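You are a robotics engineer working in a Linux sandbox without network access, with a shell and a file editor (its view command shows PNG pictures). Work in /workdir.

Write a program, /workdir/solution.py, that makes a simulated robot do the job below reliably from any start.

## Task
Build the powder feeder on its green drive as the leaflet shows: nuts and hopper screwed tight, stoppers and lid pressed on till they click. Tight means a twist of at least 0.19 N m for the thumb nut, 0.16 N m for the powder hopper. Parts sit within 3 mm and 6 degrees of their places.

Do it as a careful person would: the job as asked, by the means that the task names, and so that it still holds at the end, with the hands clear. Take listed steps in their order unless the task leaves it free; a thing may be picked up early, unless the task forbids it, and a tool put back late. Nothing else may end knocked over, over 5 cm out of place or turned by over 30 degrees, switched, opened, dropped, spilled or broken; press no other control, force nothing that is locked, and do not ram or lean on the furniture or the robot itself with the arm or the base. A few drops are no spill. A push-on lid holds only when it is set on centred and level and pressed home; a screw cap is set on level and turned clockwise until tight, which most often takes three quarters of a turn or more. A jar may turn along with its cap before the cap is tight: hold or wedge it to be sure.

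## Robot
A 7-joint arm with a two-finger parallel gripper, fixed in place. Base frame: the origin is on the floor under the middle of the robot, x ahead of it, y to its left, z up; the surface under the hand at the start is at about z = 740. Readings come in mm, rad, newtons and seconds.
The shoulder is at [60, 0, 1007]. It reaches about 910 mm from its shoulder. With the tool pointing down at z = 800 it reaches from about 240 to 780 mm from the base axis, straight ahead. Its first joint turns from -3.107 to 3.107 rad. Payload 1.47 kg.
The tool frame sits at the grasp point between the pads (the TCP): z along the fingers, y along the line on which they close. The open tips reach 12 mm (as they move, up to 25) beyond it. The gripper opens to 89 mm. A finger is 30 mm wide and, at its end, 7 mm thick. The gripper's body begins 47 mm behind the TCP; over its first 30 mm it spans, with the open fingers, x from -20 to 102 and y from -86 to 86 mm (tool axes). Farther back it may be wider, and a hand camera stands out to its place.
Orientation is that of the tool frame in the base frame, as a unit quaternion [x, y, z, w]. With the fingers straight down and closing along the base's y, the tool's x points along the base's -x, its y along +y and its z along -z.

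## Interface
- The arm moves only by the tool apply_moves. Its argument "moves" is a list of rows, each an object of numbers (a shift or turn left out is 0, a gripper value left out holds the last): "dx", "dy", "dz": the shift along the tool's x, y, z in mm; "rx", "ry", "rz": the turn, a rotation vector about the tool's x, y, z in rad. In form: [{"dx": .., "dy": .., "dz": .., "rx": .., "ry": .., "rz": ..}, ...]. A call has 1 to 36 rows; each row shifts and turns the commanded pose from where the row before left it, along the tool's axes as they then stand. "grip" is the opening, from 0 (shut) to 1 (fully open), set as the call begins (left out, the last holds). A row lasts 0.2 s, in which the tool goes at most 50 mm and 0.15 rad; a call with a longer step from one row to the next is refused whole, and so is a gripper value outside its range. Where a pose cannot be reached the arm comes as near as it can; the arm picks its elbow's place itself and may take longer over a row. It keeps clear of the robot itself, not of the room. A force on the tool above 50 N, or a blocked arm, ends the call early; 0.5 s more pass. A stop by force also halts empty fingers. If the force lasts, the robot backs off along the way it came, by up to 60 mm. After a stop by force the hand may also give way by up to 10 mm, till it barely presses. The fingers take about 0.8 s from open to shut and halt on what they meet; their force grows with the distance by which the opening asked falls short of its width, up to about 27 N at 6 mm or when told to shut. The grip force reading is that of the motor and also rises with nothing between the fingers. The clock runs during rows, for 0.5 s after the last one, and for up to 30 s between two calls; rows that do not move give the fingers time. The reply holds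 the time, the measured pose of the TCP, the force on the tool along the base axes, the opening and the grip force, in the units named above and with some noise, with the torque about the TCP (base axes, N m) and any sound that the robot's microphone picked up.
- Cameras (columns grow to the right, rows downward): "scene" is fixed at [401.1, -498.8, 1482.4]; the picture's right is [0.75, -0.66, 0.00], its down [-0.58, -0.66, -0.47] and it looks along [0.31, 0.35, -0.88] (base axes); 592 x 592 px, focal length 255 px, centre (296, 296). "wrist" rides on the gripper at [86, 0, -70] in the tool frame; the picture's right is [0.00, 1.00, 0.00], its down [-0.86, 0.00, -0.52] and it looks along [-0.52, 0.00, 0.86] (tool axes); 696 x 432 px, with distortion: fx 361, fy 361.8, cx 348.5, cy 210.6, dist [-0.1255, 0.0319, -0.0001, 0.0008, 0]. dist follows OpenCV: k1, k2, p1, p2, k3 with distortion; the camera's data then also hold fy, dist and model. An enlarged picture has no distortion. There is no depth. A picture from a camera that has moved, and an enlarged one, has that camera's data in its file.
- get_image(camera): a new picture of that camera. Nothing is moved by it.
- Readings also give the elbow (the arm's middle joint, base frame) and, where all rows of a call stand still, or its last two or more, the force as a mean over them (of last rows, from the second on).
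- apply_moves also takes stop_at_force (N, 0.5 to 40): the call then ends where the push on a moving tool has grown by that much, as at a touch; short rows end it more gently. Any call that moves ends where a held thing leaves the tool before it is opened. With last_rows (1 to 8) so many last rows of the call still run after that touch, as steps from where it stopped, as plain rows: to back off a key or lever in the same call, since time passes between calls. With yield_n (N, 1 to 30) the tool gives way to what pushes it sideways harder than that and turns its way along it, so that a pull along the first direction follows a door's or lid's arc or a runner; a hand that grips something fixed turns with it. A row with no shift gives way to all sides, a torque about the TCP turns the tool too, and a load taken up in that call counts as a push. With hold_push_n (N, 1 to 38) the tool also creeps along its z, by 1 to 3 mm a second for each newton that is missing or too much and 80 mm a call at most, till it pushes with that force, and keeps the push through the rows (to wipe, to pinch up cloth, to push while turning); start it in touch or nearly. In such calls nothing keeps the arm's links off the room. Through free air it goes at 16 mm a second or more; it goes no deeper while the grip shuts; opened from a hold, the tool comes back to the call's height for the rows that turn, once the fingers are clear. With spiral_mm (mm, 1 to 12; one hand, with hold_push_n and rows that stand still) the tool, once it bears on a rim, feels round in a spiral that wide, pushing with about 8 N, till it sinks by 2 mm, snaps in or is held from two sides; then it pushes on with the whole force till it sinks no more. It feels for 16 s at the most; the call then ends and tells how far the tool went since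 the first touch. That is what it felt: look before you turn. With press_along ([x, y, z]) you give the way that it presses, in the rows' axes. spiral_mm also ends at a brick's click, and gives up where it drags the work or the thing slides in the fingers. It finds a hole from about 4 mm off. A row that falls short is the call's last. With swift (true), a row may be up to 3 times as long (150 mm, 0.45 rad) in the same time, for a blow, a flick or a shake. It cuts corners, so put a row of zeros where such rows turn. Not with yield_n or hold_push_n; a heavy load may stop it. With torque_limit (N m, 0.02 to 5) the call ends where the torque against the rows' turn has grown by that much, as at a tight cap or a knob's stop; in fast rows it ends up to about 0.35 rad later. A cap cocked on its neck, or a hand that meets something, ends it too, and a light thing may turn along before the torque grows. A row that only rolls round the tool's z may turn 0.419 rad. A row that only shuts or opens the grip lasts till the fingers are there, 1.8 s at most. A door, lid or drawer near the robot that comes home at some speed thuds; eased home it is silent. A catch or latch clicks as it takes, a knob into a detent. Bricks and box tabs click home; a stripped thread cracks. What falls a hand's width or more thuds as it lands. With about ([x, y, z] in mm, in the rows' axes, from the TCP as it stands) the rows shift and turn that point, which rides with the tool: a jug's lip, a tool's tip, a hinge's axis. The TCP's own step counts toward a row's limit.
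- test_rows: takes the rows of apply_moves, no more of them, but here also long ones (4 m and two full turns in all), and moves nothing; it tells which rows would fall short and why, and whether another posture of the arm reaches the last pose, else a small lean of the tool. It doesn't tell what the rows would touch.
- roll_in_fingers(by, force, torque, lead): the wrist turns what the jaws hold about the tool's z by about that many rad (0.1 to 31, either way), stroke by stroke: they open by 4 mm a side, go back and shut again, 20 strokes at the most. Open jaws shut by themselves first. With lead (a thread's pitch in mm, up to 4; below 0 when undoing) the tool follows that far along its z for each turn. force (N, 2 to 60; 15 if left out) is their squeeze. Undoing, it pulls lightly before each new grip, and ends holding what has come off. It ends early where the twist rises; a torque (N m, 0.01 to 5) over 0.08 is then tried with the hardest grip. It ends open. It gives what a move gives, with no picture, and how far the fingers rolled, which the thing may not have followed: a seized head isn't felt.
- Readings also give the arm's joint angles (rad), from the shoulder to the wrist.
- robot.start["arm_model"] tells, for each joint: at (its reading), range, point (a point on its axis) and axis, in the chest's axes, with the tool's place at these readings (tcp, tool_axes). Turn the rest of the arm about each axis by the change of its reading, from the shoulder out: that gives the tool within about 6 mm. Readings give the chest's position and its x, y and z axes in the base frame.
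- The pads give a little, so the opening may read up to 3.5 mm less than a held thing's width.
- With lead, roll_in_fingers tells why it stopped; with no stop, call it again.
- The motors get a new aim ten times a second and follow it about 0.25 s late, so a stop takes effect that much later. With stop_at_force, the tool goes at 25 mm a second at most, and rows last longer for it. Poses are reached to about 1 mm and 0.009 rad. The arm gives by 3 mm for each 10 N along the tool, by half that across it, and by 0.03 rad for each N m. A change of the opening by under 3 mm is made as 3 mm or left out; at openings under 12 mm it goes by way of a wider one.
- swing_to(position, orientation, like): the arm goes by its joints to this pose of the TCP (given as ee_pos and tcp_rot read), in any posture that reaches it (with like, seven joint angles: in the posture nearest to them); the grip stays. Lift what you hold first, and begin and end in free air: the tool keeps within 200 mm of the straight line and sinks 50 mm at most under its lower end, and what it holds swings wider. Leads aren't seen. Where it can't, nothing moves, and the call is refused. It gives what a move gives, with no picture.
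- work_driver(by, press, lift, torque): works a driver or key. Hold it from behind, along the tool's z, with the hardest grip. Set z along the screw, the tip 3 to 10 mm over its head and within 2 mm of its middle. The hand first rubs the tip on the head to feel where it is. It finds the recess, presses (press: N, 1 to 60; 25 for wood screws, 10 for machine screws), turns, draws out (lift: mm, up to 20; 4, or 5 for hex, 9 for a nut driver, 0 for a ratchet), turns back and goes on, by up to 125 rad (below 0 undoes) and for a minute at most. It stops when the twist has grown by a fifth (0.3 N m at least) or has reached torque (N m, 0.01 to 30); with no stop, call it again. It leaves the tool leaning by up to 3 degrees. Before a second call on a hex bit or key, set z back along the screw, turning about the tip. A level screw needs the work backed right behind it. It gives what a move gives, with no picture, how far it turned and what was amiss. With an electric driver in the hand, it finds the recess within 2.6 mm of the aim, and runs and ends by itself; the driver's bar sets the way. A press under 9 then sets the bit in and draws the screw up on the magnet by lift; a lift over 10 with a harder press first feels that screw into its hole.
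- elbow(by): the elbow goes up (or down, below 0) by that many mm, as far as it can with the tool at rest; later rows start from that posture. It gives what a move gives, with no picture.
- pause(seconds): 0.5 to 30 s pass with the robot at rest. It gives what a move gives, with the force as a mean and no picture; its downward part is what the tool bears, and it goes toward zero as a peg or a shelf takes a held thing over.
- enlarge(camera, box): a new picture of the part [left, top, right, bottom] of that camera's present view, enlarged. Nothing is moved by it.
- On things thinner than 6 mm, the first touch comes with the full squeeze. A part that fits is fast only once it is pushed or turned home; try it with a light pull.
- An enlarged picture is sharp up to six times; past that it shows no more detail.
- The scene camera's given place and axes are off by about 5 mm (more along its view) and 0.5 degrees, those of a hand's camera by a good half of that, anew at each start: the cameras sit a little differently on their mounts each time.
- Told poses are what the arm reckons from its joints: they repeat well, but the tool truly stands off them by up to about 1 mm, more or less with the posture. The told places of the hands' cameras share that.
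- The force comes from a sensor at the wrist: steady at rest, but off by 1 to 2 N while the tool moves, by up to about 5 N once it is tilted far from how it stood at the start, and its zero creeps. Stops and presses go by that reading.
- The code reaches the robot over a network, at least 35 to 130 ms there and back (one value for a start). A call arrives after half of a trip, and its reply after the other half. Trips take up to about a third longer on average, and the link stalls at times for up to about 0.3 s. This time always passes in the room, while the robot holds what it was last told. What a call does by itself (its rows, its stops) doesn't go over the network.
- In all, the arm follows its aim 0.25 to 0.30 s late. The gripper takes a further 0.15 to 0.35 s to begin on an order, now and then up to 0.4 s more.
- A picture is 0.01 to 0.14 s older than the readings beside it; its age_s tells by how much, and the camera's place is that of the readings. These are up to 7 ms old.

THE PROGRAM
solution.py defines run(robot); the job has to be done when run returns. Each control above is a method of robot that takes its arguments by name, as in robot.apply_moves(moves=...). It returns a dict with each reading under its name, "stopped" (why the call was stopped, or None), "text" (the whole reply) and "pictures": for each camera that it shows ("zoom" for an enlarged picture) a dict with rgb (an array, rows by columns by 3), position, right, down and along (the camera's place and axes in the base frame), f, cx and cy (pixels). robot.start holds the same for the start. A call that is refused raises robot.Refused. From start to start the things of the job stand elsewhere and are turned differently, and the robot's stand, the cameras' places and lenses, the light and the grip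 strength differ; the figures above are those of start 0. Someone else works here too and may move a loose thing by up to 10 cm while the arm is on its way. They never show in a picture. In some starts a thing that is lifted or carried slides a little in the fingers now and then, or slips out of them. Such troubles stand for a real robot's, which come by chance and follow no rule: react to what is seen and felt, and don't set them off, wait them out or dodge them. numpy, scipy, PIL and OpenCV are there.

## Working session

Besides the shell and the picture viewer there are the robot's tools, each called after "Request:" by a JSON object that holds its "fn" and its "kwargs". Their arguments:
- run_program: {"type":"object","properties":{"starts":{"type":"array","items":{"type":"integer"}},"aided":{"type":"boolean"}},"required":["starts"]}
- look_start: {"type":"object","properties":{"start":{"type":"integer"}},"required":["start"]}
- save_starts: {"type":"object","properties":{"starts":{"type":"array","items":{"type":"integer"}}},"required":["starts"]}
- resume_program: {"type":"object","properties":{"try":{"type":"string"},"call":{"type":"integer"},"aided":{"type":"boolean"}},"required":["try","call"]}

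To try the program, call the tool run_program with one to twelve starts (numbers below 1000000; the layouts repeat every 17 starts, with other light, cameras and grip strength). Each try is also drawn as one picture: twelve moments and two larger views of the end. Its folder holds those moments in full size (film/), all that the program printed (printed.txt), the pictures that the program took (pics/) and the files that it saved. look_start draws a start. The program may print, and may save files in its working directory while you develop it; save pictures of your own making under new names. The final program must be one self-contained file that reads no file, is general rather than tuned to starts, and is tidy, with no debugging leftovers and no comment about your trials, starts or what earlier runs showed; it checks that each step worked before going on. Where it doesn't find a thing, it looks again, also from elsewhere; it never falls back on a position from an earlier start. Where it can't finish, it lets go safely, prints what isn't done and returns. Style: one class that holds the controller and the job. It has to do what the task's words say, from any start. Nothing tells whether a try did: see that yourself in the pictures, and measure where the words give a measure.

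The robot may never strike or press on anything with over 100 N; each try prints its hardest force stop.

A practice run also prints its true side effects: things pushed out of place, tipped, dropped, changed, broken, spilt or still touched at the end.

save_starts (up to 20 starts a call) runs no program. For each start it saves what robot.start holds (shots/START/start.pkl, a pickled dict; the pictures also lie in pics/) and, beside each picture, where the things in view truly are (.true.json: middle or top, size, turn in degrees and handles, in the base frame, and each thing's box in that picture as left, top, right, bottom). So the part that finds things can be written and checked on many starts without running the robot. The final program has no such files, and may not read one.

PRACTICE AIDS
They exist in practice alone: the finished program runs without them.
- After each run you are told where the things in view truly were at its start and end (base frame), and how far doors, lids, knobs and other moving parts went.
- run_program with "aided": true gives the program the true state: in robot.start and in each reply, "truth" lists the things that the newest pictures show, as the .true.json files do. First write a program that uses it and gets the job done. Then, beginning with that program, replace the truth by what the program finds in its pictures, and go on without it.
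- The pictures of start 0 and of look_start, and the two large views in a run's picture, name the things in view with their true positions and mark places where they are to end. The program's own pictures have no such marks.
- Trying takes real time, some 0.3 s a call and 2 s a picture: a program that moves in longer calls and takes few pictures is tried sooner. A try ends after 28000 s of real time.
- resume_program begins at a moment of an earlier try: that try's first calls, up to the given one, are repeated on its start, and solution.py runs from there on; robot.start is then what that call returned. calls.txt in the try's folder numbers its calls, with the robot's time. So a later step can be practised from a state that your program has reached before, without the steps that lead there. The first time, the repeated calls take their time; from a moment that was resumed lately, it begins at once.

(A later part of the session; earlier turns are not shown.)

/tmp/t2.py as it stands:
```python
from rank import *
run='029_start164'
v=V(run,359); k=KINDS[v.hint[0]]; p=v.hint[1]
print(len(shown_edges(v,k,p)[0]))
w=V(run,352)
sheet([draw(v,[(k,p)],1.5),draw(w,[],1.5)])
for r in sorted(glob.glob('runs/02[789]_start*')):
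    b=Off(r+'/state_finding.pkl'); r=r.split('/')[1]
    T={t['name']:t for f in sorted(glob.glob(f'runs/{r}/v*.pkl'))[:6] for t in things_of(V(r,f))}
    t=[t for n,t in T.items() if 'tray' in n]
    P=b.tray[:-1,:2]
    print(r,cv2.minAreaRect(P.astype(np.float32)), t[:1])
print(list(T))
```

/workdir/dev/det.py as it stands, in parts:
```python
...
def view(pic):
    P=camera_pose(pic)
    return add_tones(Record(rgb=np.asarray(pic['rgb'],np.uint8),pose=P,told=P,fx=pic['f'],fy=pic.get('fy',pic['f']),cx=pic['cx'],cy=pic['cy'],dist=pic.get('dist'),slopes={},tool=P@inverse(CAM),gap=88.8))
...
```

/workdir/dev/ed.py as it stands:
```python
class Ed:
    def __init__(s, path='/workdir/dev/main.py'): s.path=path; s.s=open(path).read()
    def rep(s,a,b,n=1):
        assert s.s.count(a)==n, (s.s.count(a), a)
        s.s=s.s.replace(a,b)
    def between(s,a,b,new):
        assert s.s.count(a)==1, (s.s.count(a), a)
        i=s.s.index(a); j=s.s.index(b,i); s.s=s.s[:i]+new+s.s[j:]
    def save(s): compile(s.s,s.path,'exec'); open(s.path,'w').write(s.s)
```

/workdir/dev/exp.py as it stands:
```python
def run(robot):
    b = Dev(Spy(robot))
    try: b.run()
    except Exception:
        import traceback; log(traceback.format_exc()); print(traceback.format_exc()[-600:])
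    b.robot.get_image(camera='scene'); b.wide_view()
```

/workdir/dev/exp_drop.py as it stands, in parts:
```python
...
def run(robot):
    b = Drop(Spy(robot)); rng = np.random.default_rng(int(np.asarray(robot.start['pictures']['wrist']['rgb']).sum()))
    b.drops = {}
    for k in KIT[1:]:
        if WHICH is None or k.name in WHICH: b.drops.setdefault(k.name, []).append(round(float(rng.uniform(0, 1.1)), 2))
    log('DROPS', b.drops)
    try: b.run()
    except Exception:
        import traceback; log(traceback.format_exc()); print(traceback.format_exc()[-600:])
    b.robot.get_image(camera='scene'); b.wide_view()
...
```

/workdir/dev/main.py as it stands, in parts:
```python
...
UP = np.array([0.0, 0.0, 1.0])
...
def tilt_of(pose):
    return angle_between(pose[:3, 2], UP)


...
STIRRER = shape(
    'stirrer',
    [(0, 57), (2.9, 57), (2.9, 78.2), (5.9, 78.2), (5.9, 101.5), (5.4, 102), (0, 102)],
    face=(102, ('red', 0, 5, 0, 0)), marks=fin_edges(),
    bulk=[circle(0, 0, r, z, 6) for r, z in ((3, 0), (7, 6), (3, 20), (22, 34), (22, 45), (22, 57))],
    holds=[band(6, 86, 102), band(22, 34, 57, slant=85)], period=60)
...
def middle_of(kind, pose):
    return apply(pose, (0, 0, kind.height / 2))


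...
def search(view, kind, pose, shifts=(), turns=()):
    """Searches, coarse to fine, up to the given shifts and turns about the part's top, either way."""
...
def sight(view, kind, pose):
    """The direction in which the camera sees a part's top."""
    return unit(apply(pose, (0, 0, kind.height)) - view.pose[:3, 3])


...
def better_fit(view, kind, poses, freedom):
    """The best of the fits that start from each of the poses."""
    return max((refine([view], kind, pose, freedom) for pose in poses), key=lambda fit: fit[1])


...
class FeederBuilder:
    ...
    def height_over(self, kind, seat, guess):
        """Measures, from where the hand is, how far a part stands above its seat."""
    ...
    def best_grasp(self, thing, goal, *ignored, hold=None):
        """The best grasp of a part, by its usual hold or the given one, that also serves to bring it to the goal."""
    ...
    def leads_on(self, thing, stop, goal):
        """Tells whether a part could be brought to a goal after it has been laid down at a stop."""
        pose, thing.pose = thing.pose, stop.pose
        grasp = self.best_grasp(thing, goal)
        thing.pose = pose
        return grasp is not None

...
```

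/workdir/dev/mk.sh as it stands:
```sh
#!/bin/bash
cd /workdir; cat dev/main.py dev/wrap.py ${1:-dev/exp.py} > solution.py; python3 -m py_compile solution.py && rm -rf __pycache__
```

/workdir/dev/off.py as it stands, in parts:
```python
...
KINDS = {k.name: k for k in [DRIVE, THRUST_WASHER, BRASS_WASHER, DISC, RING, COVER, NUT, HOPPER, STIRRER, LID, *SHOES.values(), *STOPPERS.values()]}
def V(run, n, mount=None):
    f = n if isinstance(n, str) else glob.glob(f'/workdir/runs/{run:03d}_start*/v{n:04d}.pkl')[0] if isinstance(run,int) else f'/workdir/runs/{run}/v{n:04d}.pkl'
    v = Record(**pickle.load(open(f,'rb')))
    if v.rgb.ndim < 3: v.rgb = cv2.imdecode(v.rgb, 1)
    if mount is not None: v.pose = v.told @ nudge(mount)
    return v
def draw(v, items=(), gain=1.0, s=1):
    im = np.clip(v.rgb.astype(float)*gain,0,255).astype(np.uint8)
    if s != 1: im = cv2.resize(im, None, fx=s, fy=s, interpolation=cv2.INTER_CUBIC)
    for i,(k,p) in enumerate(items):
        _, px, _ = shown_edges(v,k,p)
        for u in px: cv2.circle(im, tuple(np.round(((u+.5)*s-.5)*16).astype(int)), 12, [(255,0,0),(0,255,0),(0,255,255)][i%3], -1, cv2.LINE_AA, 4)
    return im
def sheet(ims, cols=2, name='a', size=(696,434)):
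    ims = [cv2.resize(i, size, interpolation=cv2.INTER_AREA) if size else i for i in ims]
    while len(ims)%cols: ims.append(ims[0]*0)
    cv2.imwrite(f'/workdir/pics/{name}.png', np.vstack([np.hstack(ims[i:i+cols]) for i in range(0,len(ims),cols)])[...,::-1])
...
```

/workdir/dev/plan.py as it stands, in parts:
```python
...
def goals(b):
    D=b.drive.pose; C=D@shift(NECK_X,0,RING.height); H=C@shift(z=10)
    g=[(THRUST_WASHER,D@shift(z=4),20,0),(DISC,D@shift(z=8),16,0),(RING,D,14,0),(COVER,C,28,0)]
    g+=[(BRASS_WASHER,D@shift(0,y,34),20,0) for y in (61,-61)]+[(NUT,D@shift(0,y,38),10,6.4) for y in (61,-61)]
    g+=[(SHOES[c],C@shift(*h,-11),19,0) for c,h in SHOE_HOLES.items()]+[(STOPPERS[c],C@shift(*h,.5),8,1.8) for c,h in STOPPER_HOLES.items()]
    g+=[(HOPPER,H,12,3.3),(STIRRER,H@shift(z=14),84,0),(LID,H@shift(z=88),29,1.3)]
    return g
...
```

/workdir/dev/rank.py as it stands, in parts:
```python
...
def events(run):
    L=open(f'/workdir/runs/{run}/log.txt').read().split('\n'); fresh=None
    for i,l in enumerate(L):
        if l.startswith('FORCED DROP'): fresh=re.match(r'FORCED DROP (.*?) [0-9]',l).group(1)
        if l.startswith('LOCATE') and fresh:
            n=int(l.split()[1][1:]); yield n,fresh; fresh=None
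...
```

```bash
cd /workdir; dev/lg 031_start198 | sed -n '/PICK chamber cover/,/PICK brass/p' | cut -c1-170
```

```text
PICK chamber cover
 #100 {1} [672.9 -42.4 859.7] F [ 0.2 -0.3 -0.4] Mz 0.0 gap 16.4 
 #101 {4, 'grip': 1.0} [673.2 -42.5 860.1] F [ 0.2 -0.4 -0.5] Mz 0.0 gap 88.8 
 #102 {10} [ 483.3 -202.4 895. ] F [ 0. -0.3 -0.5] Mz 0.01 gap 88.8 
first chamber cover [ 530.51 -225.15 739.73] 0.9
 #104 {13} [ 530.4 -225.1 805.7] F [ 0.2 -0.1 -0.3] Mz 0.0 gap 88.8 
second chamber cover [ 530.59 -225.22 739.94] [ 530.56 -225.16 739.86] -4.84 0.79 0.06
 true [ 515. -224. 752.] [740. 764.] tilt 0 yaw -95.0
STATE plan105 after call 105
grasp [ 530.56 -225.16 774.08] -95.58 0.0 0.0 30.0 16.3 0.0 False
 #106 {4, 'grip': 0.47} [ 530.5 -225.2 806. ] F [ 0.4 -0.1 -0.2] Mz 0.01 gap 41.6 
 #107 {4} [ 530.5 -225.2 806. ] F [ 0.3 -0.2 -0.1] Mz 0.01 gap 41.6 
 #108 {3} [ 530.7 -225.2 793.4] F [ 0.5 -0.1 -0.2] Mz 0.01 gap 41.6 
 #109 {10, 'stop_at_force': 5} [ 530.3 -225.2 774.1] F [ 0.3 0. -0.1] Mz 0.01 gap 41.6 
 #110 {4, 'grip': 0.0} [ 530.3 -225.1 774.1] F [-0.3 -0.2 0.2] Mz 0.01 gap 28.8 
in hand chamber cover [ 0.15 -0.2 -0.02] [-0.26 0.21 -0.04] 0.85
 true [ 515. -224. 752.] [740. 764.] tilt 0 yaw -95.0
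 #112 {6} [ 530.7 -225.2 806.8] F [ 0.2 -0.1 -0.2] Mz 0.0 gap 0.0 | stopped in row 6: the held thing left the tool; the commanded pose is now the measured one
MISHAP the chamber cover slipped out of the fingers
STATE mishap112 after call 112
 #113 {4, 'grip': 0.09} [ 530.6 -225.1 806.7] F [ 0.3 -0.2 -0.4] Mz 0.0 gap 8.0 
 #114 {4} [ 530.7 -225.3 857.6] F [ 0.1 -0.1 -0.2] Mz -0.01 gap 8.0 
 #115 {4, 'grip': 1.0} [ 530.6 -225.1 857.1] F [ 0.2 -0.2 -0.2] Mz -0.01 gap 88.8 
 #116 {25} [ 693.7 89.1 1069.6] F [-0.5 -0.1 -1. ] Mz -0.01 gap 88.8 
 #118 {10} [ 678.7 -164.9 1069.8] F [-0.1 0. -1. ] Mz -0.01 gap 88.8 
 #120 {10} [ 564.4 -393.6 1070.4] F [ 0.2 -0.1 -0.7] Mz -0.03 gap 88.8 
 #122 {7} [ 443.6 -320.9 1070. ] F [ 0.7 -0.3 -0.6] Mz -0.01 gap 88.8 
 #124 {9} [ 546.1 -120.8 1069.4] F [ 0.1 -0.4 -0.5] Mz 0.01 gap 88.8 
 #126 {9} [ 549.6 104.2 1069.7] F [-0.1 -0.1 -0.7] Mz 0.0 gap 88.8 
 #128 {7} [ 407.5 154.3 1070.2] F [ 0. -0.3 -0.5] Mz 0.01 gap 88.8 
 #130 {13} [ 367.2 -223.4 1069.9] F [ 0.3 -0.2 -0.3] Mz 0.0 gap 88.8 
LOCATE v0131 upset ['chamber cover']
STATE locate131 after call 131
found powder hopper [ 636. -400. 740.] 0.0 0.0 0.67
found hopper lid [774. 220. 740.] 0.0 0.0 0.48
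found stirrer [784. 118. 744.] 0.0 0.0 0.49
found white shoe [608. 80. 740.] 0.0 0.0 0.82
found red stopper [606. 230. 752.] 0.0 0.0 0.55
found blue stopper [606. 180. 752.] 0.0 0.0 0.62
found brass washer [660. 80. 768.] 0.0 0.0 0.67
found brass washer [660. 130. 768.] 0.0 0.0 0.64
found thumb nut [690. 184. 760.] 0.0 0.0 0.74
found thumb nut [674. 232. 760.] 0.0 0.0 0.62
found black shoe [608. 130. 744.] 0.0 0.0 0.5
found chamber cover [ 532. -226. 740.] -4.0 0.0 1.11
 (cpu likeliest 74.36 )
STATE pick131 after call 131
PICK chamber cover
 (real s 14.35 )
 #132 {8} [ 468.2 -348.8 981.3] F [ 0.4 -0.4 -0.3] Mz -0.01 gap 88.8 
 #134 {10} [587.2 -99.2 981.5] F [ 0.3 -0.5 -0.5] Mz 0.0 gap 88.8 
 #136 {8} [ 631.4 -273.8 960.3] F [ 0.2 -0.4 -0.2] Mz 0.01 gap 88.8 
inspect chamber cover [ 531.86 -225.63 751.59] 0.1 69.06 0.85
 true [ 516. -224. 752.] [740. 764.] tilt 0 yaw -95.0
 #138 {8} [ 484.7 -203. 894. ] F [ 0.2 -0.6 -0.5] Mz 0.02 gap 88.8 
first chamber cover [ 531.74 -225.46 739.72] 0.89
 #140 {13} [ 531.7 -226. 806.1] F [ 0.1 -0.6 -0.2] Mz 0.0 gap 88.8 
second chamber cover [ 531.6 -225.64 739.8 ] [ 531.68 -225.46 739.58] -4.85 0.78 0.1
 true [ 516. -224. 752.] [740. 764.] tilt 0 yaw -95.0
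STATE plan141 after call 141
grasp [ 531.68 -225.46 773.8 ] -95.56 0.0 0.0 30.0 20.78 0.0 False
 #142 {4, 'grip': 0.44} [ 531.7 -226. 806.2] F [ 0.2 -0.6 -0.2] Mz -0.01 gap 38.8 
 #143 {3} [ 531.7 -226. 806.2] F [ 0.2 -0.6 -0.1] Mz -0.01 gap 38.8 
 #144 {3} [ 532.3 -224.9 793.3] F [ 0.2 -0.5 -0.3] Mz 0.0 gap 38.8 
 #145 {3} [ 531.7 -225.6 793.1] F [ 0.3 -0.3 0.1] Mz 0.0 gap 38.8 
 #146 {10, 'stop_at_force': 5} [ 531.8 -225.6 773.4] F [ 0.2 -0.6 -0.1] Mz 0.01 gap 38.8 
 #147 {4, 'grip': 0.0} [ 531.7 -225.6 773.7] F [-0.1 0. -0.2] Mz 0.03 gap 28.8 
in hand chamber cover [-0.04 -0.14 0.14] [-0.2 0.16 -0.1 ] 0.84
 true [ 516. -224. 752.] [740. 764.] tilt 0 yaw -95.0
 #149 {6} [ 531.6 -225.3 806.1] F [ 0.6 -0.1 -3.5] Mz 0.0 gap 28.8 
 #150 {20} [ 531.4 -225.2 865.6] F [ 0.4 -0.2 -0.5] Mz -0.01 gap 0.0 stopped in row 3: the held thing left the tool; the commanded pose is now the measured one
MISHAP the chamber cover slipped out of the fingers
STATE mishap150 after call 150
 #151 {4, 'grip': 0.09} [ 531.8 -225.4 865.6] F [ 0.6 -0.3 -0.1] Mz 0.0 gap 8.0 
 #152 {4} [ 531.5 -225.6 915.6] F [ 0.7 -0.4 -0.7] Mz 0.0 gap 8.0 
 #153 {4, 'grip': 1.0} [ 531.3 -225.3 915.5] F [ 0.5 -0.4 -0.2] Mz -0.01 gap 88.8 
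 #154 {27} [ 668.9 198. 1070. ] F [-0.3 -0.2 -0.8] Mz 0.0 gap 88.8 
 #156 {10} [ 697.5 -55.7 1069.6] F [ 0. -0.1 -0.6] Mz -0.01 gap 88.8 
 #158 {10} [ 624.5 -300.1 1069.6] F [ 0.2 -0.2 -0.5] Mz -0.01 gap 88.8 
 #160 {7} [ 492.8 -249.8 1070. ] F [ 0.5 -0.4 -0.3] Mz -0.01 gap 88.8 
 #162 {9} [ 558.7 -34.5 1069.5] F [ 0.2 -0.4 -0.7] Mz 0.02 gap 88.8 
 #164 {9} [ 523.4 187.5 1069.9] F [ 0.2 -0.2 -0.5] Mz 0.02 gap 88.8 
 #166 {7} [ 375. 212. 1070.2] F [ 0.4 -0.1 -0.2] Mz 0.01 gap 88.8 
 #168 {13} [ 401.7 -166.2 1068.9] F [ 1. -0.2 -0.2] Mz -0.01 gap 88.8 
LOCATE v0169 upset ['chamber cover']
STATE locate169 after call 169
found powder hopper [ 636. -400. 740.] 0.0 0.0 0.62
found hopper lid [772. 220. 740.] 0.0 0.0 0.57
found stirrer [784. 120. 744.] 0.0 0.0 0.5
found white shoe [608. 80. 744.] 0.0 0.0 0.84
found red stopper [606. 230. 752.] 0.0 0.0 0.67
found blue stopper [608. 180. 756.] 0.0 0.0 0.63
found brass washer [660. 80. 768.] 0.0 0.0 0.58
found brass washer [660. 130. 768.] 0.0 0.0 0.58
found thumb nut [692. 184. 756.] 0.0 0.0 0.7
found thumb nut [674. 232. 760.] 0.0 0.0 0.7
found black shoe [608. 130. 744.] 0.0 0.0 0.49
found chamber cover [ 534. -224. 740.] -4.0 0.0 1.13
 (cpu likeliest 73.16 )
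STATE pick169 after call 169
PICK chamber cover
 (real s 21.0 )
 #170 {9} [ 470. -346.6 981. ] F [ 0.7 -0.4 -0.1] Mz 0.0 gap 88.8 
 #172 {10} [588.9 -96.7 981.4] F [ 0.6 -0.6 -0.2] Mz 0.0 gap 88.8 
 #174 {8} [ 633.5 -271.3 960.1] F [ 0.8 -0.4 0.2] Mz -0.01 gap 88.8 
inspect chamber cover [ 532.45 -224.55 751.58] 0.06 -1.93 0.82
 true [ 517. -223. 752.] [740. 764.] tilt 0 yaw -95.0
 #176 {8} [ 485.7 -201.9 894.2] F [ 0.5 -0.7 -0.4] Mz 0.01 gap 88.8 
first chamber cover [ 532.67 -224.58 739.84] 0.89
 #178 {13} [ 532.6 -224.6 806. ] F [ 0.5 -0.6 0.1] Mz 0.0 gap 88.8 
second chamber cover [ 532.59 -224.65 739.63] [ 532.63 -224.58 739.55] -4.81 0.78 0.06
 true [ 517. -223. 752.] [740. 764.] tilt 0 yaw -95.0
STATE plan179 after call 179
grasp [ 532.63 -224.58 773.77] -95.43 0.0 0.0 30.0 20.72 0.0 False
 #180 {4, 'grip': 0.44} [ 532.6 -224.5 805.9] F [ 0.4 -0.8 0.1] Mz -0.01 gap 38.8 
 #181 {4} [ 532.8 -224.7 805.6] F [ 0.5 -0.6 -0.2] Mz 0.0 gap 38.8 
 #182 {3} [ 533.4 -224.6 792.6] F [ 0.5 -0.6 -0.1] Mz 0.01 gap 38.8 
 #183 {3} [ 531.6 -225. 792.8] F [ 0.6 -0.3 -0.1] Mz 0.0 gap 38.8 
 #184 {3} [ 533.3 -224.6 792.7] F [ 0.5 -0.7 0. ] Mz -0.01 gap 38.8 
 #185 {10, 'stop_at_force': 5} [ 533.1 -224.6 773.5] F [ 0.4 -0.7 0. ] Mz 0.01 gap 38.8 
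 #186 {4, 'grip': 0.0} [ 533. -224.5 773.5] F [-0.8 0.1 0.2] Mz 0.02 gap 28.8 
in hand chamber cover [ 0.08 -0.16 -0.51] [-0.24 0.14 -0.03] 0.84
 true [ 517. -223. 752.] [740. 764.] tilt 0 yaw -95.0
 #188 {6} [ 532.9 -224.4 805.7] F [ 0.4 -0.6 -3.3] Mz 0.01 gap 28.8 
 #189 {20} [666.2 -79.8 880.8] F [ 0.6 -0.6 -3.4] Mz 0.0 gap 28.8 
in hand chamber cover [-0.01 0.01 0.01] [-0.08 0.04 -0.03] 0.81
 true [650. -80. 860.] [847. 872.] tilt 0 yaw -90.0 in tool [ 0.31 16.23 20.78]
place [665.63 -79.52 839.68] -90.38 0.0 0.0
 #191 {3} [666.2 -79.9 870.1] F [ 0.4 -0.6 -3.5] Mz 0.0 gap 28.8 
 #192 {3} [665.4 -79.2 870.3] F [ 0.2 -0.6 -3.4] Mz 0.0 gap 28.8 
 (real s 9.0 )
 #193 {34, 'stop_at_force': 5} [666. -80.1 839.1] F [-0.5 0.1 1. ] Mz 0.02 gap 28.8 
short by -0.58 [ 0.42 -0.63 -0.58]
 #194 {4, 'grip': 0.42} [665.2 -80.2 839.1] F [ 0.5 -0.7 0. ] Mz 0.0 gap 36.8 
 #195 {7} [666. -79.5 870.8] F [ 0.3 -0.5 -0.1] Mz 0.0 gap 36.4 
height chamber cover [-0.29 -0.75 0.22] [-0.29 -0.1 -0.61] 0.72
 true [650. -80. 818.] [806. 830.] tilt 0 yaw -90.0
STAGE thrust washer, disc, ring and cover
STATE thrust after call 196
STATE pick196 after call 196
PICK brass washer
```

```bash
cd /workdir; grep -B1 -A2 -E "^height (stirrer|metering)" runs/02[5-9]*/log.txt runs/03*/log.txt | grep -E "height|true|pic" | sed 's/runs\///; s/\/log.txt//' | cut -c1-150 | paste - - - | cut -c1-260 | sed 's/  */ /g'
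```

```text
026_start135- pic v0067	026_start135:height metering disc [ 0.01 -0.24 0.75] [-0.01 -0.24 0.7 ] 0.75	026_start135- true [650. -80. 796.] [788. 804.] tilt 0 yaw 107.0
026_start135-STATE pick67 after call 67	026_start136- pic v0065	026_start136:height metering disc [ 0.1 -0.3 0.74] [ 0.02 -0.29 0.51] 0.76
026_start136- true [650. -80. 796.] [788. 804.] tilt 0 yaw 124.0	026_start136-STATE pick65 after call 65	026_start137- pic v0068
026_start137:height metering disc [0.03 0.24 0.55] [0.06 0.23 0.67] 0.68	026_start137- true [650. -80. 796.] [788. 804.] tilt 0 yaw 98.0	026_start137-STATE pick68 after call 68
026_start140- pic v0084	026_start140:height metering disc [0.39 0.1 0.75] [0.29 0.12 0.09] 0.82	026_start140- true [650. -80. 796.] [788. 804.] tilt 0 yaw 109.0
026_start140-STATE pick84 after call 84	027_start141- pic v0119	027_start141:height metering disc [-0.07 -0.28 0.97] [-0.02 -0.28 1.04] 0.66
027_start141- true [650. -80. 796.] [788. 804.] tilt 0 yaw -37.0	027_start143- pic v0145	027_start143:height metering disc [-0.17 -0.02 0.75] [-0.08 -0.05 1.05] 0.68
027_start143- true [650. -80. 796.] [788. 804.] tilt 0 yaw 126.0	027_start144- pic v0139	027_start144:height metering disc [-0.14 0.15 0.92] [-0.02 0.15 1.09] 0.6
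027_start144- true [650. -79. 796.] [788. 804.] tilt 0 yaw 126.0	028_start146- pic v0072	028_start146:height metering disc [-0.45 0.05 0.65] [-0.32 -0.06 1.41] 0.74
028_start146- true [650. -80. 796.] [788. 804.] tilt 0 yaw 92.0	028_start146-STATE pick72 after call 72	028_start146- pic v0438
028_start146:height stirrer [-0.03 -0.22 -7.35] [-0.02 -0.22 -7.35] 0.38	028_start146- true [668. -80. 881.] [829. 933.] tilt 3 yaw 72.0	028_start146-STATE pick438 after call 438
028_start150- pic v0068	028_start150:height metering disc [0.31 0.49 3.76] [0.32 0.47 4.03] 0.47	028_start150- true [650. -79. 796.] [788. 804.] tilt 0 yaw 96.0
028_start150- pic v0422	028_start150:height stirrer [ 0.8 0.05 -0.35] [ 0.17 0.07 -1.53] 0.39	028_start150- true [667. -80. 881.] [830. 932.] tilt 0 yaw 80.0
028_start150-STATE pick422 after call 422	028_start152- pic v0117	028_start152:height metering disc [-0.01 0.39 0.97] [0.05 0.34 1.47] 0.59
028_start152- true [650. -80. 796.] [788. 804.] tilt 0 yaw 101.0	028_start152-STATE pick117 after call 117	028_start152- pic v0448
028_start152:height stirrer [ 0.51 1.8 -4.54] [ 0.08 1.79 -5.36] 0.27	028_start152- true [668. -79. 881.] [828. 933.] tilt 3 yaw 81.0	028_start157- pic v0127
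028_start157:height metering disc [-0.19 0.19 0.68] [-0.13 0.13 1.16] 0.82	028_start157- true [650. -80. 796.] [788. 804.] tilt 0 yaw 78.0	028_start157-STATE pick127 after call 127
028_start157- pic v0555	028_start157:height stirrer [-0.05 -0.72 3.13] [-0.02 -0.72 3.19] 0.37	028_start157- true [666. -80. 881.] [829. 932.] tilt 1 yaw 80.0
028_start157-STATE pick555 after call 555	030_start171- pic v0369	030_start171:height stirrer [ 0.04 0.25 -0.47] [ 0.04 0.02 -0.36] 0.39
030_start171- true [666. -80. 881.] [830. 932.] tilt 0 yaw -60.0	030_start173- pic v0213	030_start173:height stirrer [ 0.97 -0.65 1.32] [ 0.08 -0.56 0.22] 0.62
030_start173- true [666. -79. 881.] [830. 932.] tilt 0 yaw 0.0	031_start191- pic v0098	031_start191:height metering disc [0.07 0.02 0.63] [0.06 0.03 0.57] 0.58
031_start191- true [650. -80. 796.] [788. 804.] tilt 0 yaw 80.0	031_start191-STATE pick98 after call 98	031_start191- pic v0442
031_start191:height stirrer [0.58 0.03 2.43] [0.15 0.09 1.55] 0.48	031_start191- true [666. -80. 881.] [829. 932.] tilt 0 yaw 70.0	031_start191-STATE pick442 after call 442
031_start198- pic v0076	031_start198:height metering disc [-0.14 -0.17 2.99] [-0.14 -0.17 2.97] 0.66	031_start198- true [650. -80. 796.] [788. 804.] tilt 0 yaw 61.0
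031_start198-STATE pick76 after call 76	031_start198- pic v0491	031_start198:height stirrer [0.4 0.18 0.25] [ 0.09 0.18 -0.34] 0.42
031_start198- true [666. -80. 881.] [830. 932.] tilt 0 yaw 80.0	031_start198-STATE pick491 after call 491	031_start201- pic v0076
031_start201:height metering disc [-0.08 -0.35 0.63] [-0.08 -0.33 0.3 ] 0.9	031_start201- true [650. -80. 796.] [788. 804.] tilt 0 yaw 96.0	031_start201-STATE pick76 after call 76
031_start201- pic v0405	031_start201:height stirrer [0.45 0.06 3.12] [0.1 0.09 2.46] 0.55	031_start201- true [666. -79. 881.] [829. 932.] tilt 1 yaw 79.0
031_start201-STATE pick405 after call 405	031_start203- pic v0075	031_start203:height metering disc [0.39 0.17 0.29] [ 0.3 0.24 -0.07] 0.57
031_start203- true [650. -80. 796.] [788. 804.] tilt 0 yaw 78.0	031_start203-STATE pick75 after call 75	031_start203- pic v0416
031_start203:height stirrer [ 1. -0.41 2.44] [ 0.21 -0.38 0.92] 0.44	031_start203- true [666. -80. 881.] [830. 932.] tilt 0 yaw 79.0	031_start203-STATE pick416 after call 416
```

```bash
cd /workdir; cat > dev/t1.py <<'E'
from ed import Ed
e=Ed()
e.between('def search(view, kind, pose, shifts=(), turns=()):','    while True:','''def search(view, kind, pose, shifts=(), turns=(), leans=()):
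    """Searches, coarse to fine and either way, up to the given shifts, turns about the top and leans about the foot."""
    ranges = np.array([(*v, 0, 0, 0) for v in shifts] + [(0, 0, 0, *v) for v in turns]
                      + [(*np.cross(np.radians(v), kind.height * pose[:3, 2]), *v) for v in leans], float)
''')
e.between("        spin = 0 if kind.keyed else kind.period / 2\n        found = [search(view, kind, pose, [reach","        # The part's size tells",'''        spin, lean = 0 if kind.keyed else kind.period / 2, STIRRER_PLAY * (kind is STIRRER)
        found = [search(view, kind, pose, [reach * UP, 1.5 * (not lean) * view.pose[:3, 0]], [spin * UP],
                        lean * np.eye(3)[:2]) for reach in (2, 7)]
        pose, share = better_fit(view, kind, found, (1, 1, 2, lean / 3, lean / 3, kind.period > 0))
        offset, ray = (pose - seat)[:3, 3], sight(view, kind, pose)
''')
e.rep("NECK_X = 16.0\n","NECK_X = 16.0\nSTIRRER_PLAY = 3.5\n")
e.save()
E
cd dev; ./py t1.py; cat > t1.py <<'E'
from off import *
import time
class B(FeederBuilder):
    def __init__(s,v): s.v=v
    def view_part(s,*a): return s.v
    def note(s,*w): print(*w)
ims=[]
_bf=main.better_fit
def bf(view,kind,*a):
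    r=_bf(view,kind,*a); ims.append(draw(view,[(kind,r[0])])); print('   tilt',round(tilt_of(r[0]),1)); return r
main.better_fit=bf
for r,n in [('028_start146',438),('028_start150',422),('028_start152',448),('028_start157',555),('030_start171',369),('030_start173',213),('031_start191',442),('031_start198',491),('031_start201',405),('031_start203',416),('028_start150',68),('031_start198',76)]:
    v=V(r,n); k,p=v.hint; t0=time.time()
    try: B(v).height_over(KINDS[k],p,0)
    except LookupError as e: print(e)
    print(r,round(time.time()-t0,1))
sheet(ims,3,size=(560,350))
E
./py t1.py
```

```text
   tilt 3.2
height stirrer [-0.33 -0.01  2.18] [-0.08 -0.03  2.69] 0.5939086294416244
028_start146 0.9
   tilt 1.5
height stirrer [0.14 0.35 3.05] [0.04 0.35 2.86] 0.47549019607843135
028_start150 0.8
   tilt 2.4
height stirrer [ 1.32 -0.42  2.88] [ 0.3  -0.44  0.92] 0.553921568627451
028_start152 0.9
   tilt 0.4
height stirrer [ 0.06 -0.05  3.44] [ 0.02 -0.05  3.34] 0.525
028_start157 0.9
   tilt 1.2
height stirrer [-0.89  1.74 -0.29] [-0.85  0.1   0.48] 0.44642857142857145
030_start171 0.9
   tilt 0.6
height stirrer [ 0.07 -0.8   1.61] [-0.06 -0.79  1.46] 0.6588785046728972
030_start173 1.0
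   tilt 0.6
height stirrer [-0.21 -0.21  2.86] [-0.08 -0.23  3.13] 0.485
031_start191 0.9
   tilt 0.9
height stirrer [ 0.42 -0.09  3.21] [ 0.09 -0.09  2.59] 0.46078431372549017
031_start198 0.9
   tilt 0.3
height stirrer [0.57 0.52 2.7 ] [0.16 0.55 1.91] 0.5485436893203883
031_start201 0.9
   tilt 0.6
height stirrer [ 0.14 -0.18  2.97] [ 0.03 -0.18  2.74] 0.4950980392156863
031_start203 0.9
   tilt 0.0
height metering disc [-0.08  0.11  1.9 ] [-0.07  0.1   2.04] 0.49491525423728816
028_start150 0.1
   tilt 0.0
height metering disc [-0.14 -0.17  2.99] [-0.14 -0.17  2.97] 0.6641509433962264
031_start198 0.1
```

View /workdir/pics/a.png

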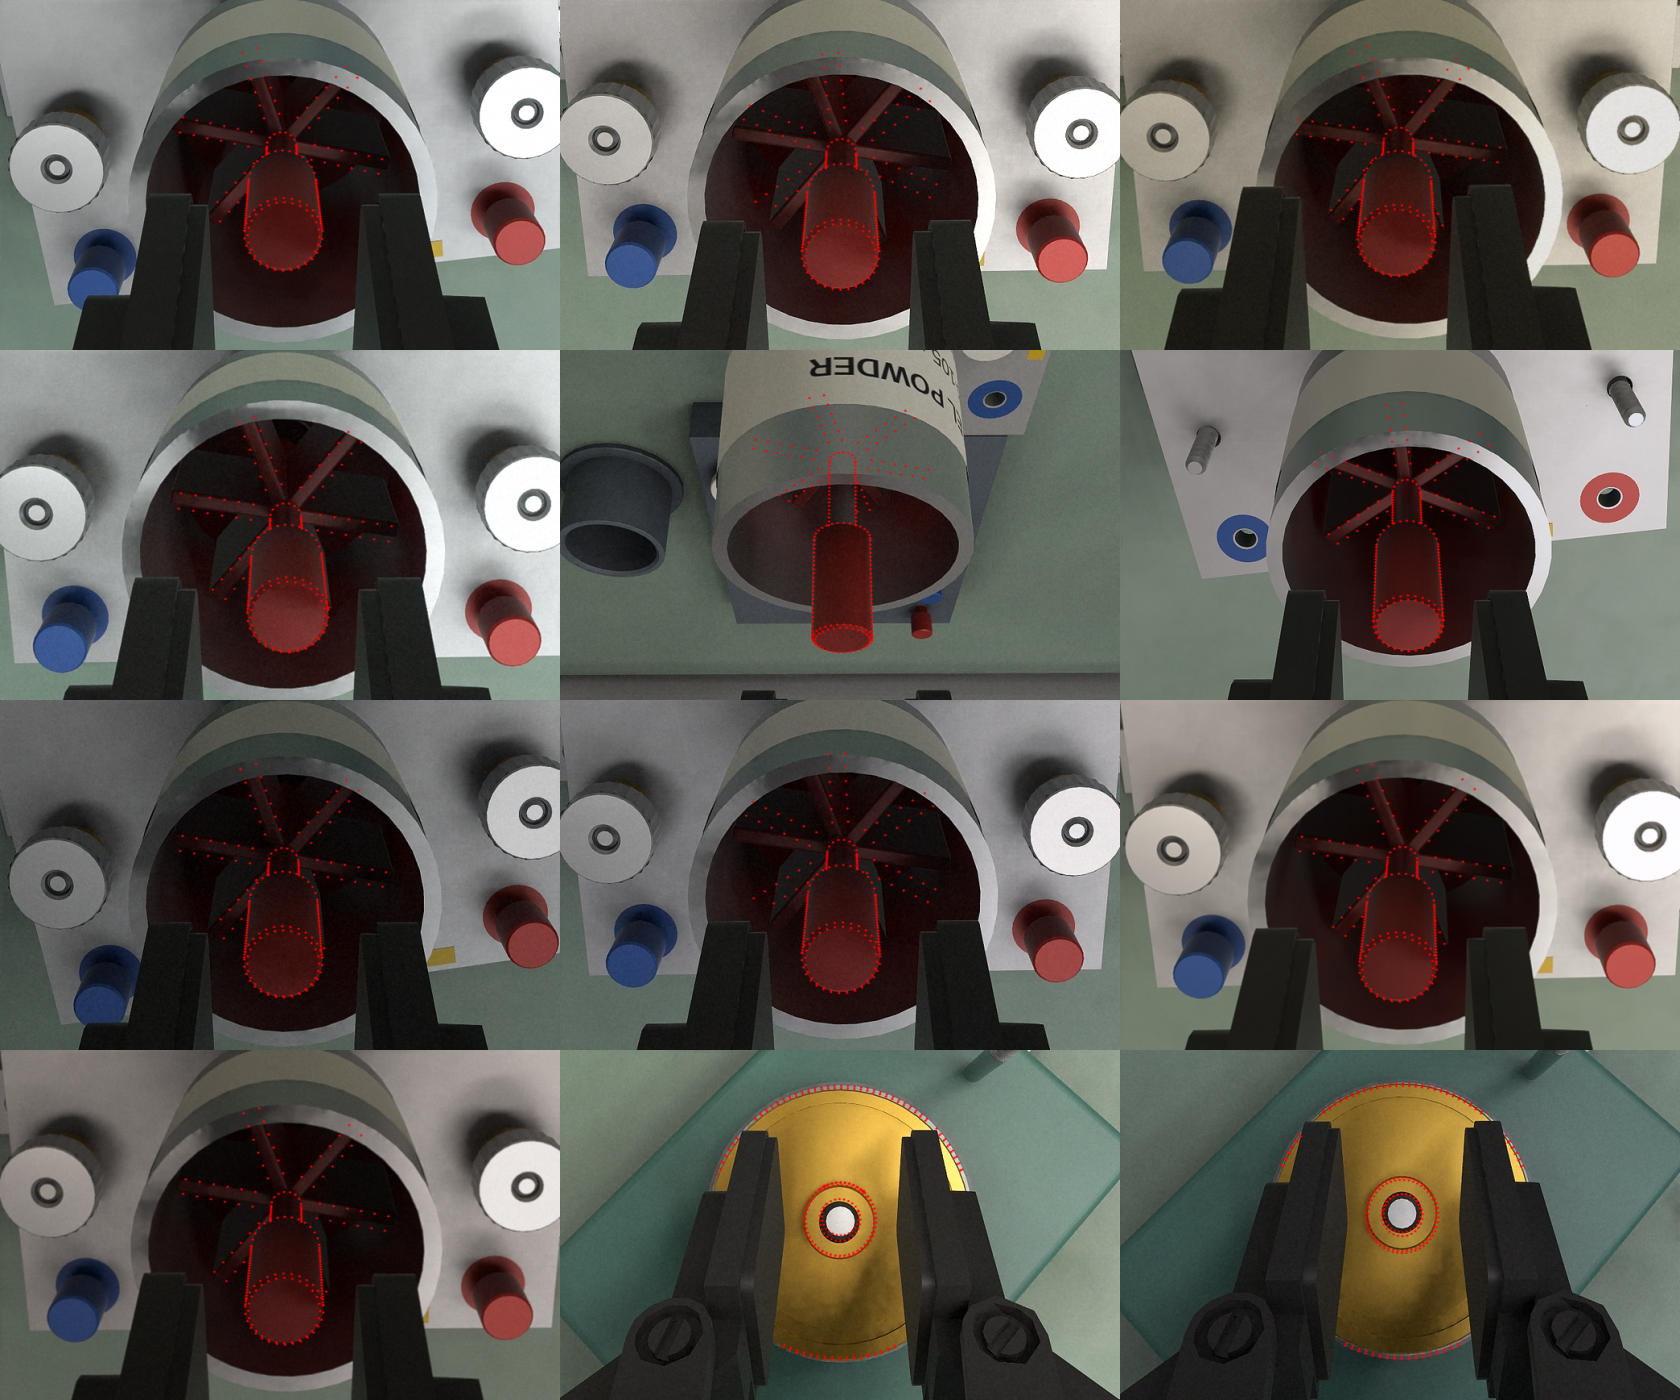

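```bash
cd /workdir/dev; cp t1.py t2.py; cat > t1.py <<'E'
from ed import Ed
e=Ed()
e.rep("[(0, 57), (2.9, 57), (2.9, 78.2), (5.9, 78.2), (5.9, 101.5), (5.4, 102), (0, 102)]","[(0, 57), (3, 57), (3, 78.2), (6, 78.2), (6, 101.5), (5.5, 102), (0, 102)]")
e.save()
E
./py t1.py; ./py t2.py | grep -v "^0" | paste - -
```

```text
   tilt 2.3	height stirrer [ 0.1   0.03 -0.24] [ 0.03  0.04 -0.39] 0.6231155778894473
   tilt 0.5	height stirrer [ 0.4  -0.    0.28] [ 0.09  0.01 -0.31] 0.5
   tilt 2.2	height stirrer [ 0.79 -0.42  0.76] [ 0.18 -0.44 -0.39] 0.5294117647058824
   tilt 0.7	height stirrer [-0.13 -0.13  0.84] [-0.03 -0.13  1.04] 0.5223880597014925
   tilt 0.5	height stirrer [-0.5   2.07 -1.09] [-0.46  0.13 -0.18] 0.5022026431718062
   tilt 0.2	height stirrer [-0.4  -0.76 -0.23] [-0.12 -0.78  0.12] 0.6894977168949772
   tilt 0.3	height stirrer [ 0.13 -0.17  0.41] [ 0.01 -0.15  0.18] 0.4852941176470588
   tilt 0.6	height stirrer [-0.34 -0.13  0.77] [-0.08 -0.13  1.28] 0.470873786407767
   tilt 0.6	height stirrer [0.18 0.62 0.57] [0.08 0.63 0.37] 0.5603864734299517
   tilt 0.1	height stirrer [-0.06 -0.33  0.72] [-0.02 -0.33  0.79] 0.4854368932038835
   tilt 0.0	height metering disc [-0.08  0.11  1.9 ] [-0.07  0.1   2.04] 0.49491525423728816
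   tilt 0.0	height metering disc [-0.14 -0.17  2.99] [-0.14 -0.17  2.97] 0.6641509433962264
```

```bash
cd /workdir/dev; cat > t1.py <<'E'
from ed import Ed
e=Ed()
e.rep("np.linalg.norm(middle_of(kind, pose) - middle_of(kind, seat)) < 2.5","np.linalg.norm(middle_of(kind, pose) - middle_of(kind, seat)) < max(2.5, kind.height / 24)")
e.between("        goals = [goal for goal in goals\n","    def plan_sweep",'''        grasp = self.best_grasp(thing, goals[0])
        if grasp:
            return grasp
        stops = [stop for stop in goals
                 if stop.aside and (abs(tilt_of(stop.pose) - 90) > 10 or self.leads_on(thing, stop, goals[0]))]
        for askew, stop, hold in product((False, True), stops, thing.kind.holds):
            grasp = hold.askew == askew and self.best_grasp(thing, stop, hold=hold)
            if grasp:
                return grasp
        return None

''')
e.save()
E
./py t1.py; cd ..; for r in runs/02[2-9]* runs/03*; do awk -v r=${r#runs/} '/^PICK/{p=$0} /^grasp/{g=$0} /held thing left/{ if (prev !~ /FORCED/) print r, p, "|", substr(g,1,34), "|", $0} {prev=$0}' $r/log.txt; done | sed -e "s/{'moves': /{/; s/ F \[.*q3\/7 [-0-9. ]*/ /; s/  */ /g; s/: the held.*//; s/mean force: \[[^]]*\]//" | cut -c1-200
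```

```text
022_start102 PICK chamber cover | grasp [ 591.37 -282.42 774.26] -7 | #103 {8} t 224.2 [668.5 -85.3 883.7]  | stopped in row 7
023_start102 PICK powder hopper | grasp [ 550.41 -454.33 835.38] -4 | #342 {23} t 882.8 [661.3 -96.7 937.2] stopped in row 20
024_start128 PICK chamber cover | grasp [ 537.15 -175.63 774.57] -6 | #94 {15} t 190.4 [667.4 -80.3 882.9]  | stopped in row 14
024_start131 PICK thumb nut | grasp [676.07 175.09 796.87] 15.87 | #154 {19} t 289.8 [668. 113.1 888.6] heard: thud | stopped in row 7
027_start142 PICK chamber cover | grasp [546.38 -89.43 773.81] -40.4 | #353 {13} t 955.9 [666.5 -79.6 881.2] stops so far: 1, the hardest at 55 N | stopped in row 11
027_start144 PICK chamber ring | grasp [ 740.76 -208.74 779.91] 62 | #149 {6} t 364.0 [ 740.6 -209.1 812.2]  | stopped in row 6
027_start144 PICK chamber ring | grasp [ 757.83 -146.37 779.89] 46 | #208 {7} t 513.9 [ 740.6 -136. 886. ] stopped in row 5
028_start146 PICK chamber cover | grasp [ 601.02 -299.64 774.45] -7 | #105 {6} t 222.0 [ 600.6 -299.9 806.8]  | stopped in row 6
028_start157 PICK metering disc | grasp [ 786.47 -408.78 776.17] -2 | #87 {6} t 195.2 [ 785.5 -409.1 806.3] stopped in row 5
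028_start157 PICK thumb nut | grasp [698. 185.74 796.41] 16.23 | #220 {15} t 454.7 [680.6 111.3 847.8] stopped in row 5
029_start162 PICK chamber cover | grasp [ 536.17 -174.11 774.77] -6 | #64 {6} t 144.8 [ 536.4 -174.5 807.3]  | stopped in row 6
030_start171 PICK white shoe | grasp [549.27 20.06 769.05] -90.4 | #154 {6} t 450.2 [549.3 20. 798.5]  | stopped in row 6
031_start198 PICK chamber cover | grasp [ 530.56 -225.16 774.08] -9 | #112 {6} t 240.2 [ 530.7 -225.2 806.8]  | stopped in row 6
031_start198 PICK chamber cover | grasp [ 531.68 -225.46 773.8 ] -9 | #150 {20} t 335.6 [ 531.4 -225.2 865.6] stopped in row 3
```

```bash
cd /workdir; python3 - <<'E'
s=open('dev/exp_drop.py').read()
s=s[:s.index('WHICH = ')]+"""WHICH = ['white thrust washer', 'metering disc', 'chamber ring', 'chamber cover']
SKIP = ['brass washer', 'thumb nut', 'white shoe', 'black shoe', 'red stopper', 'blue stopper', 'powder hopper', 'stirrer', 'hopper lid']
SWEEP = []
LOW = 0.35
"""
s=s.replace("rng.uniform(0, 1.1)","rng.uniform(LOW, 1.15)")
open('dev/exp_drop.py','w').write(s)
E
dev/mk.sh dev/exp_drop.py
```

```text
(no output)
```

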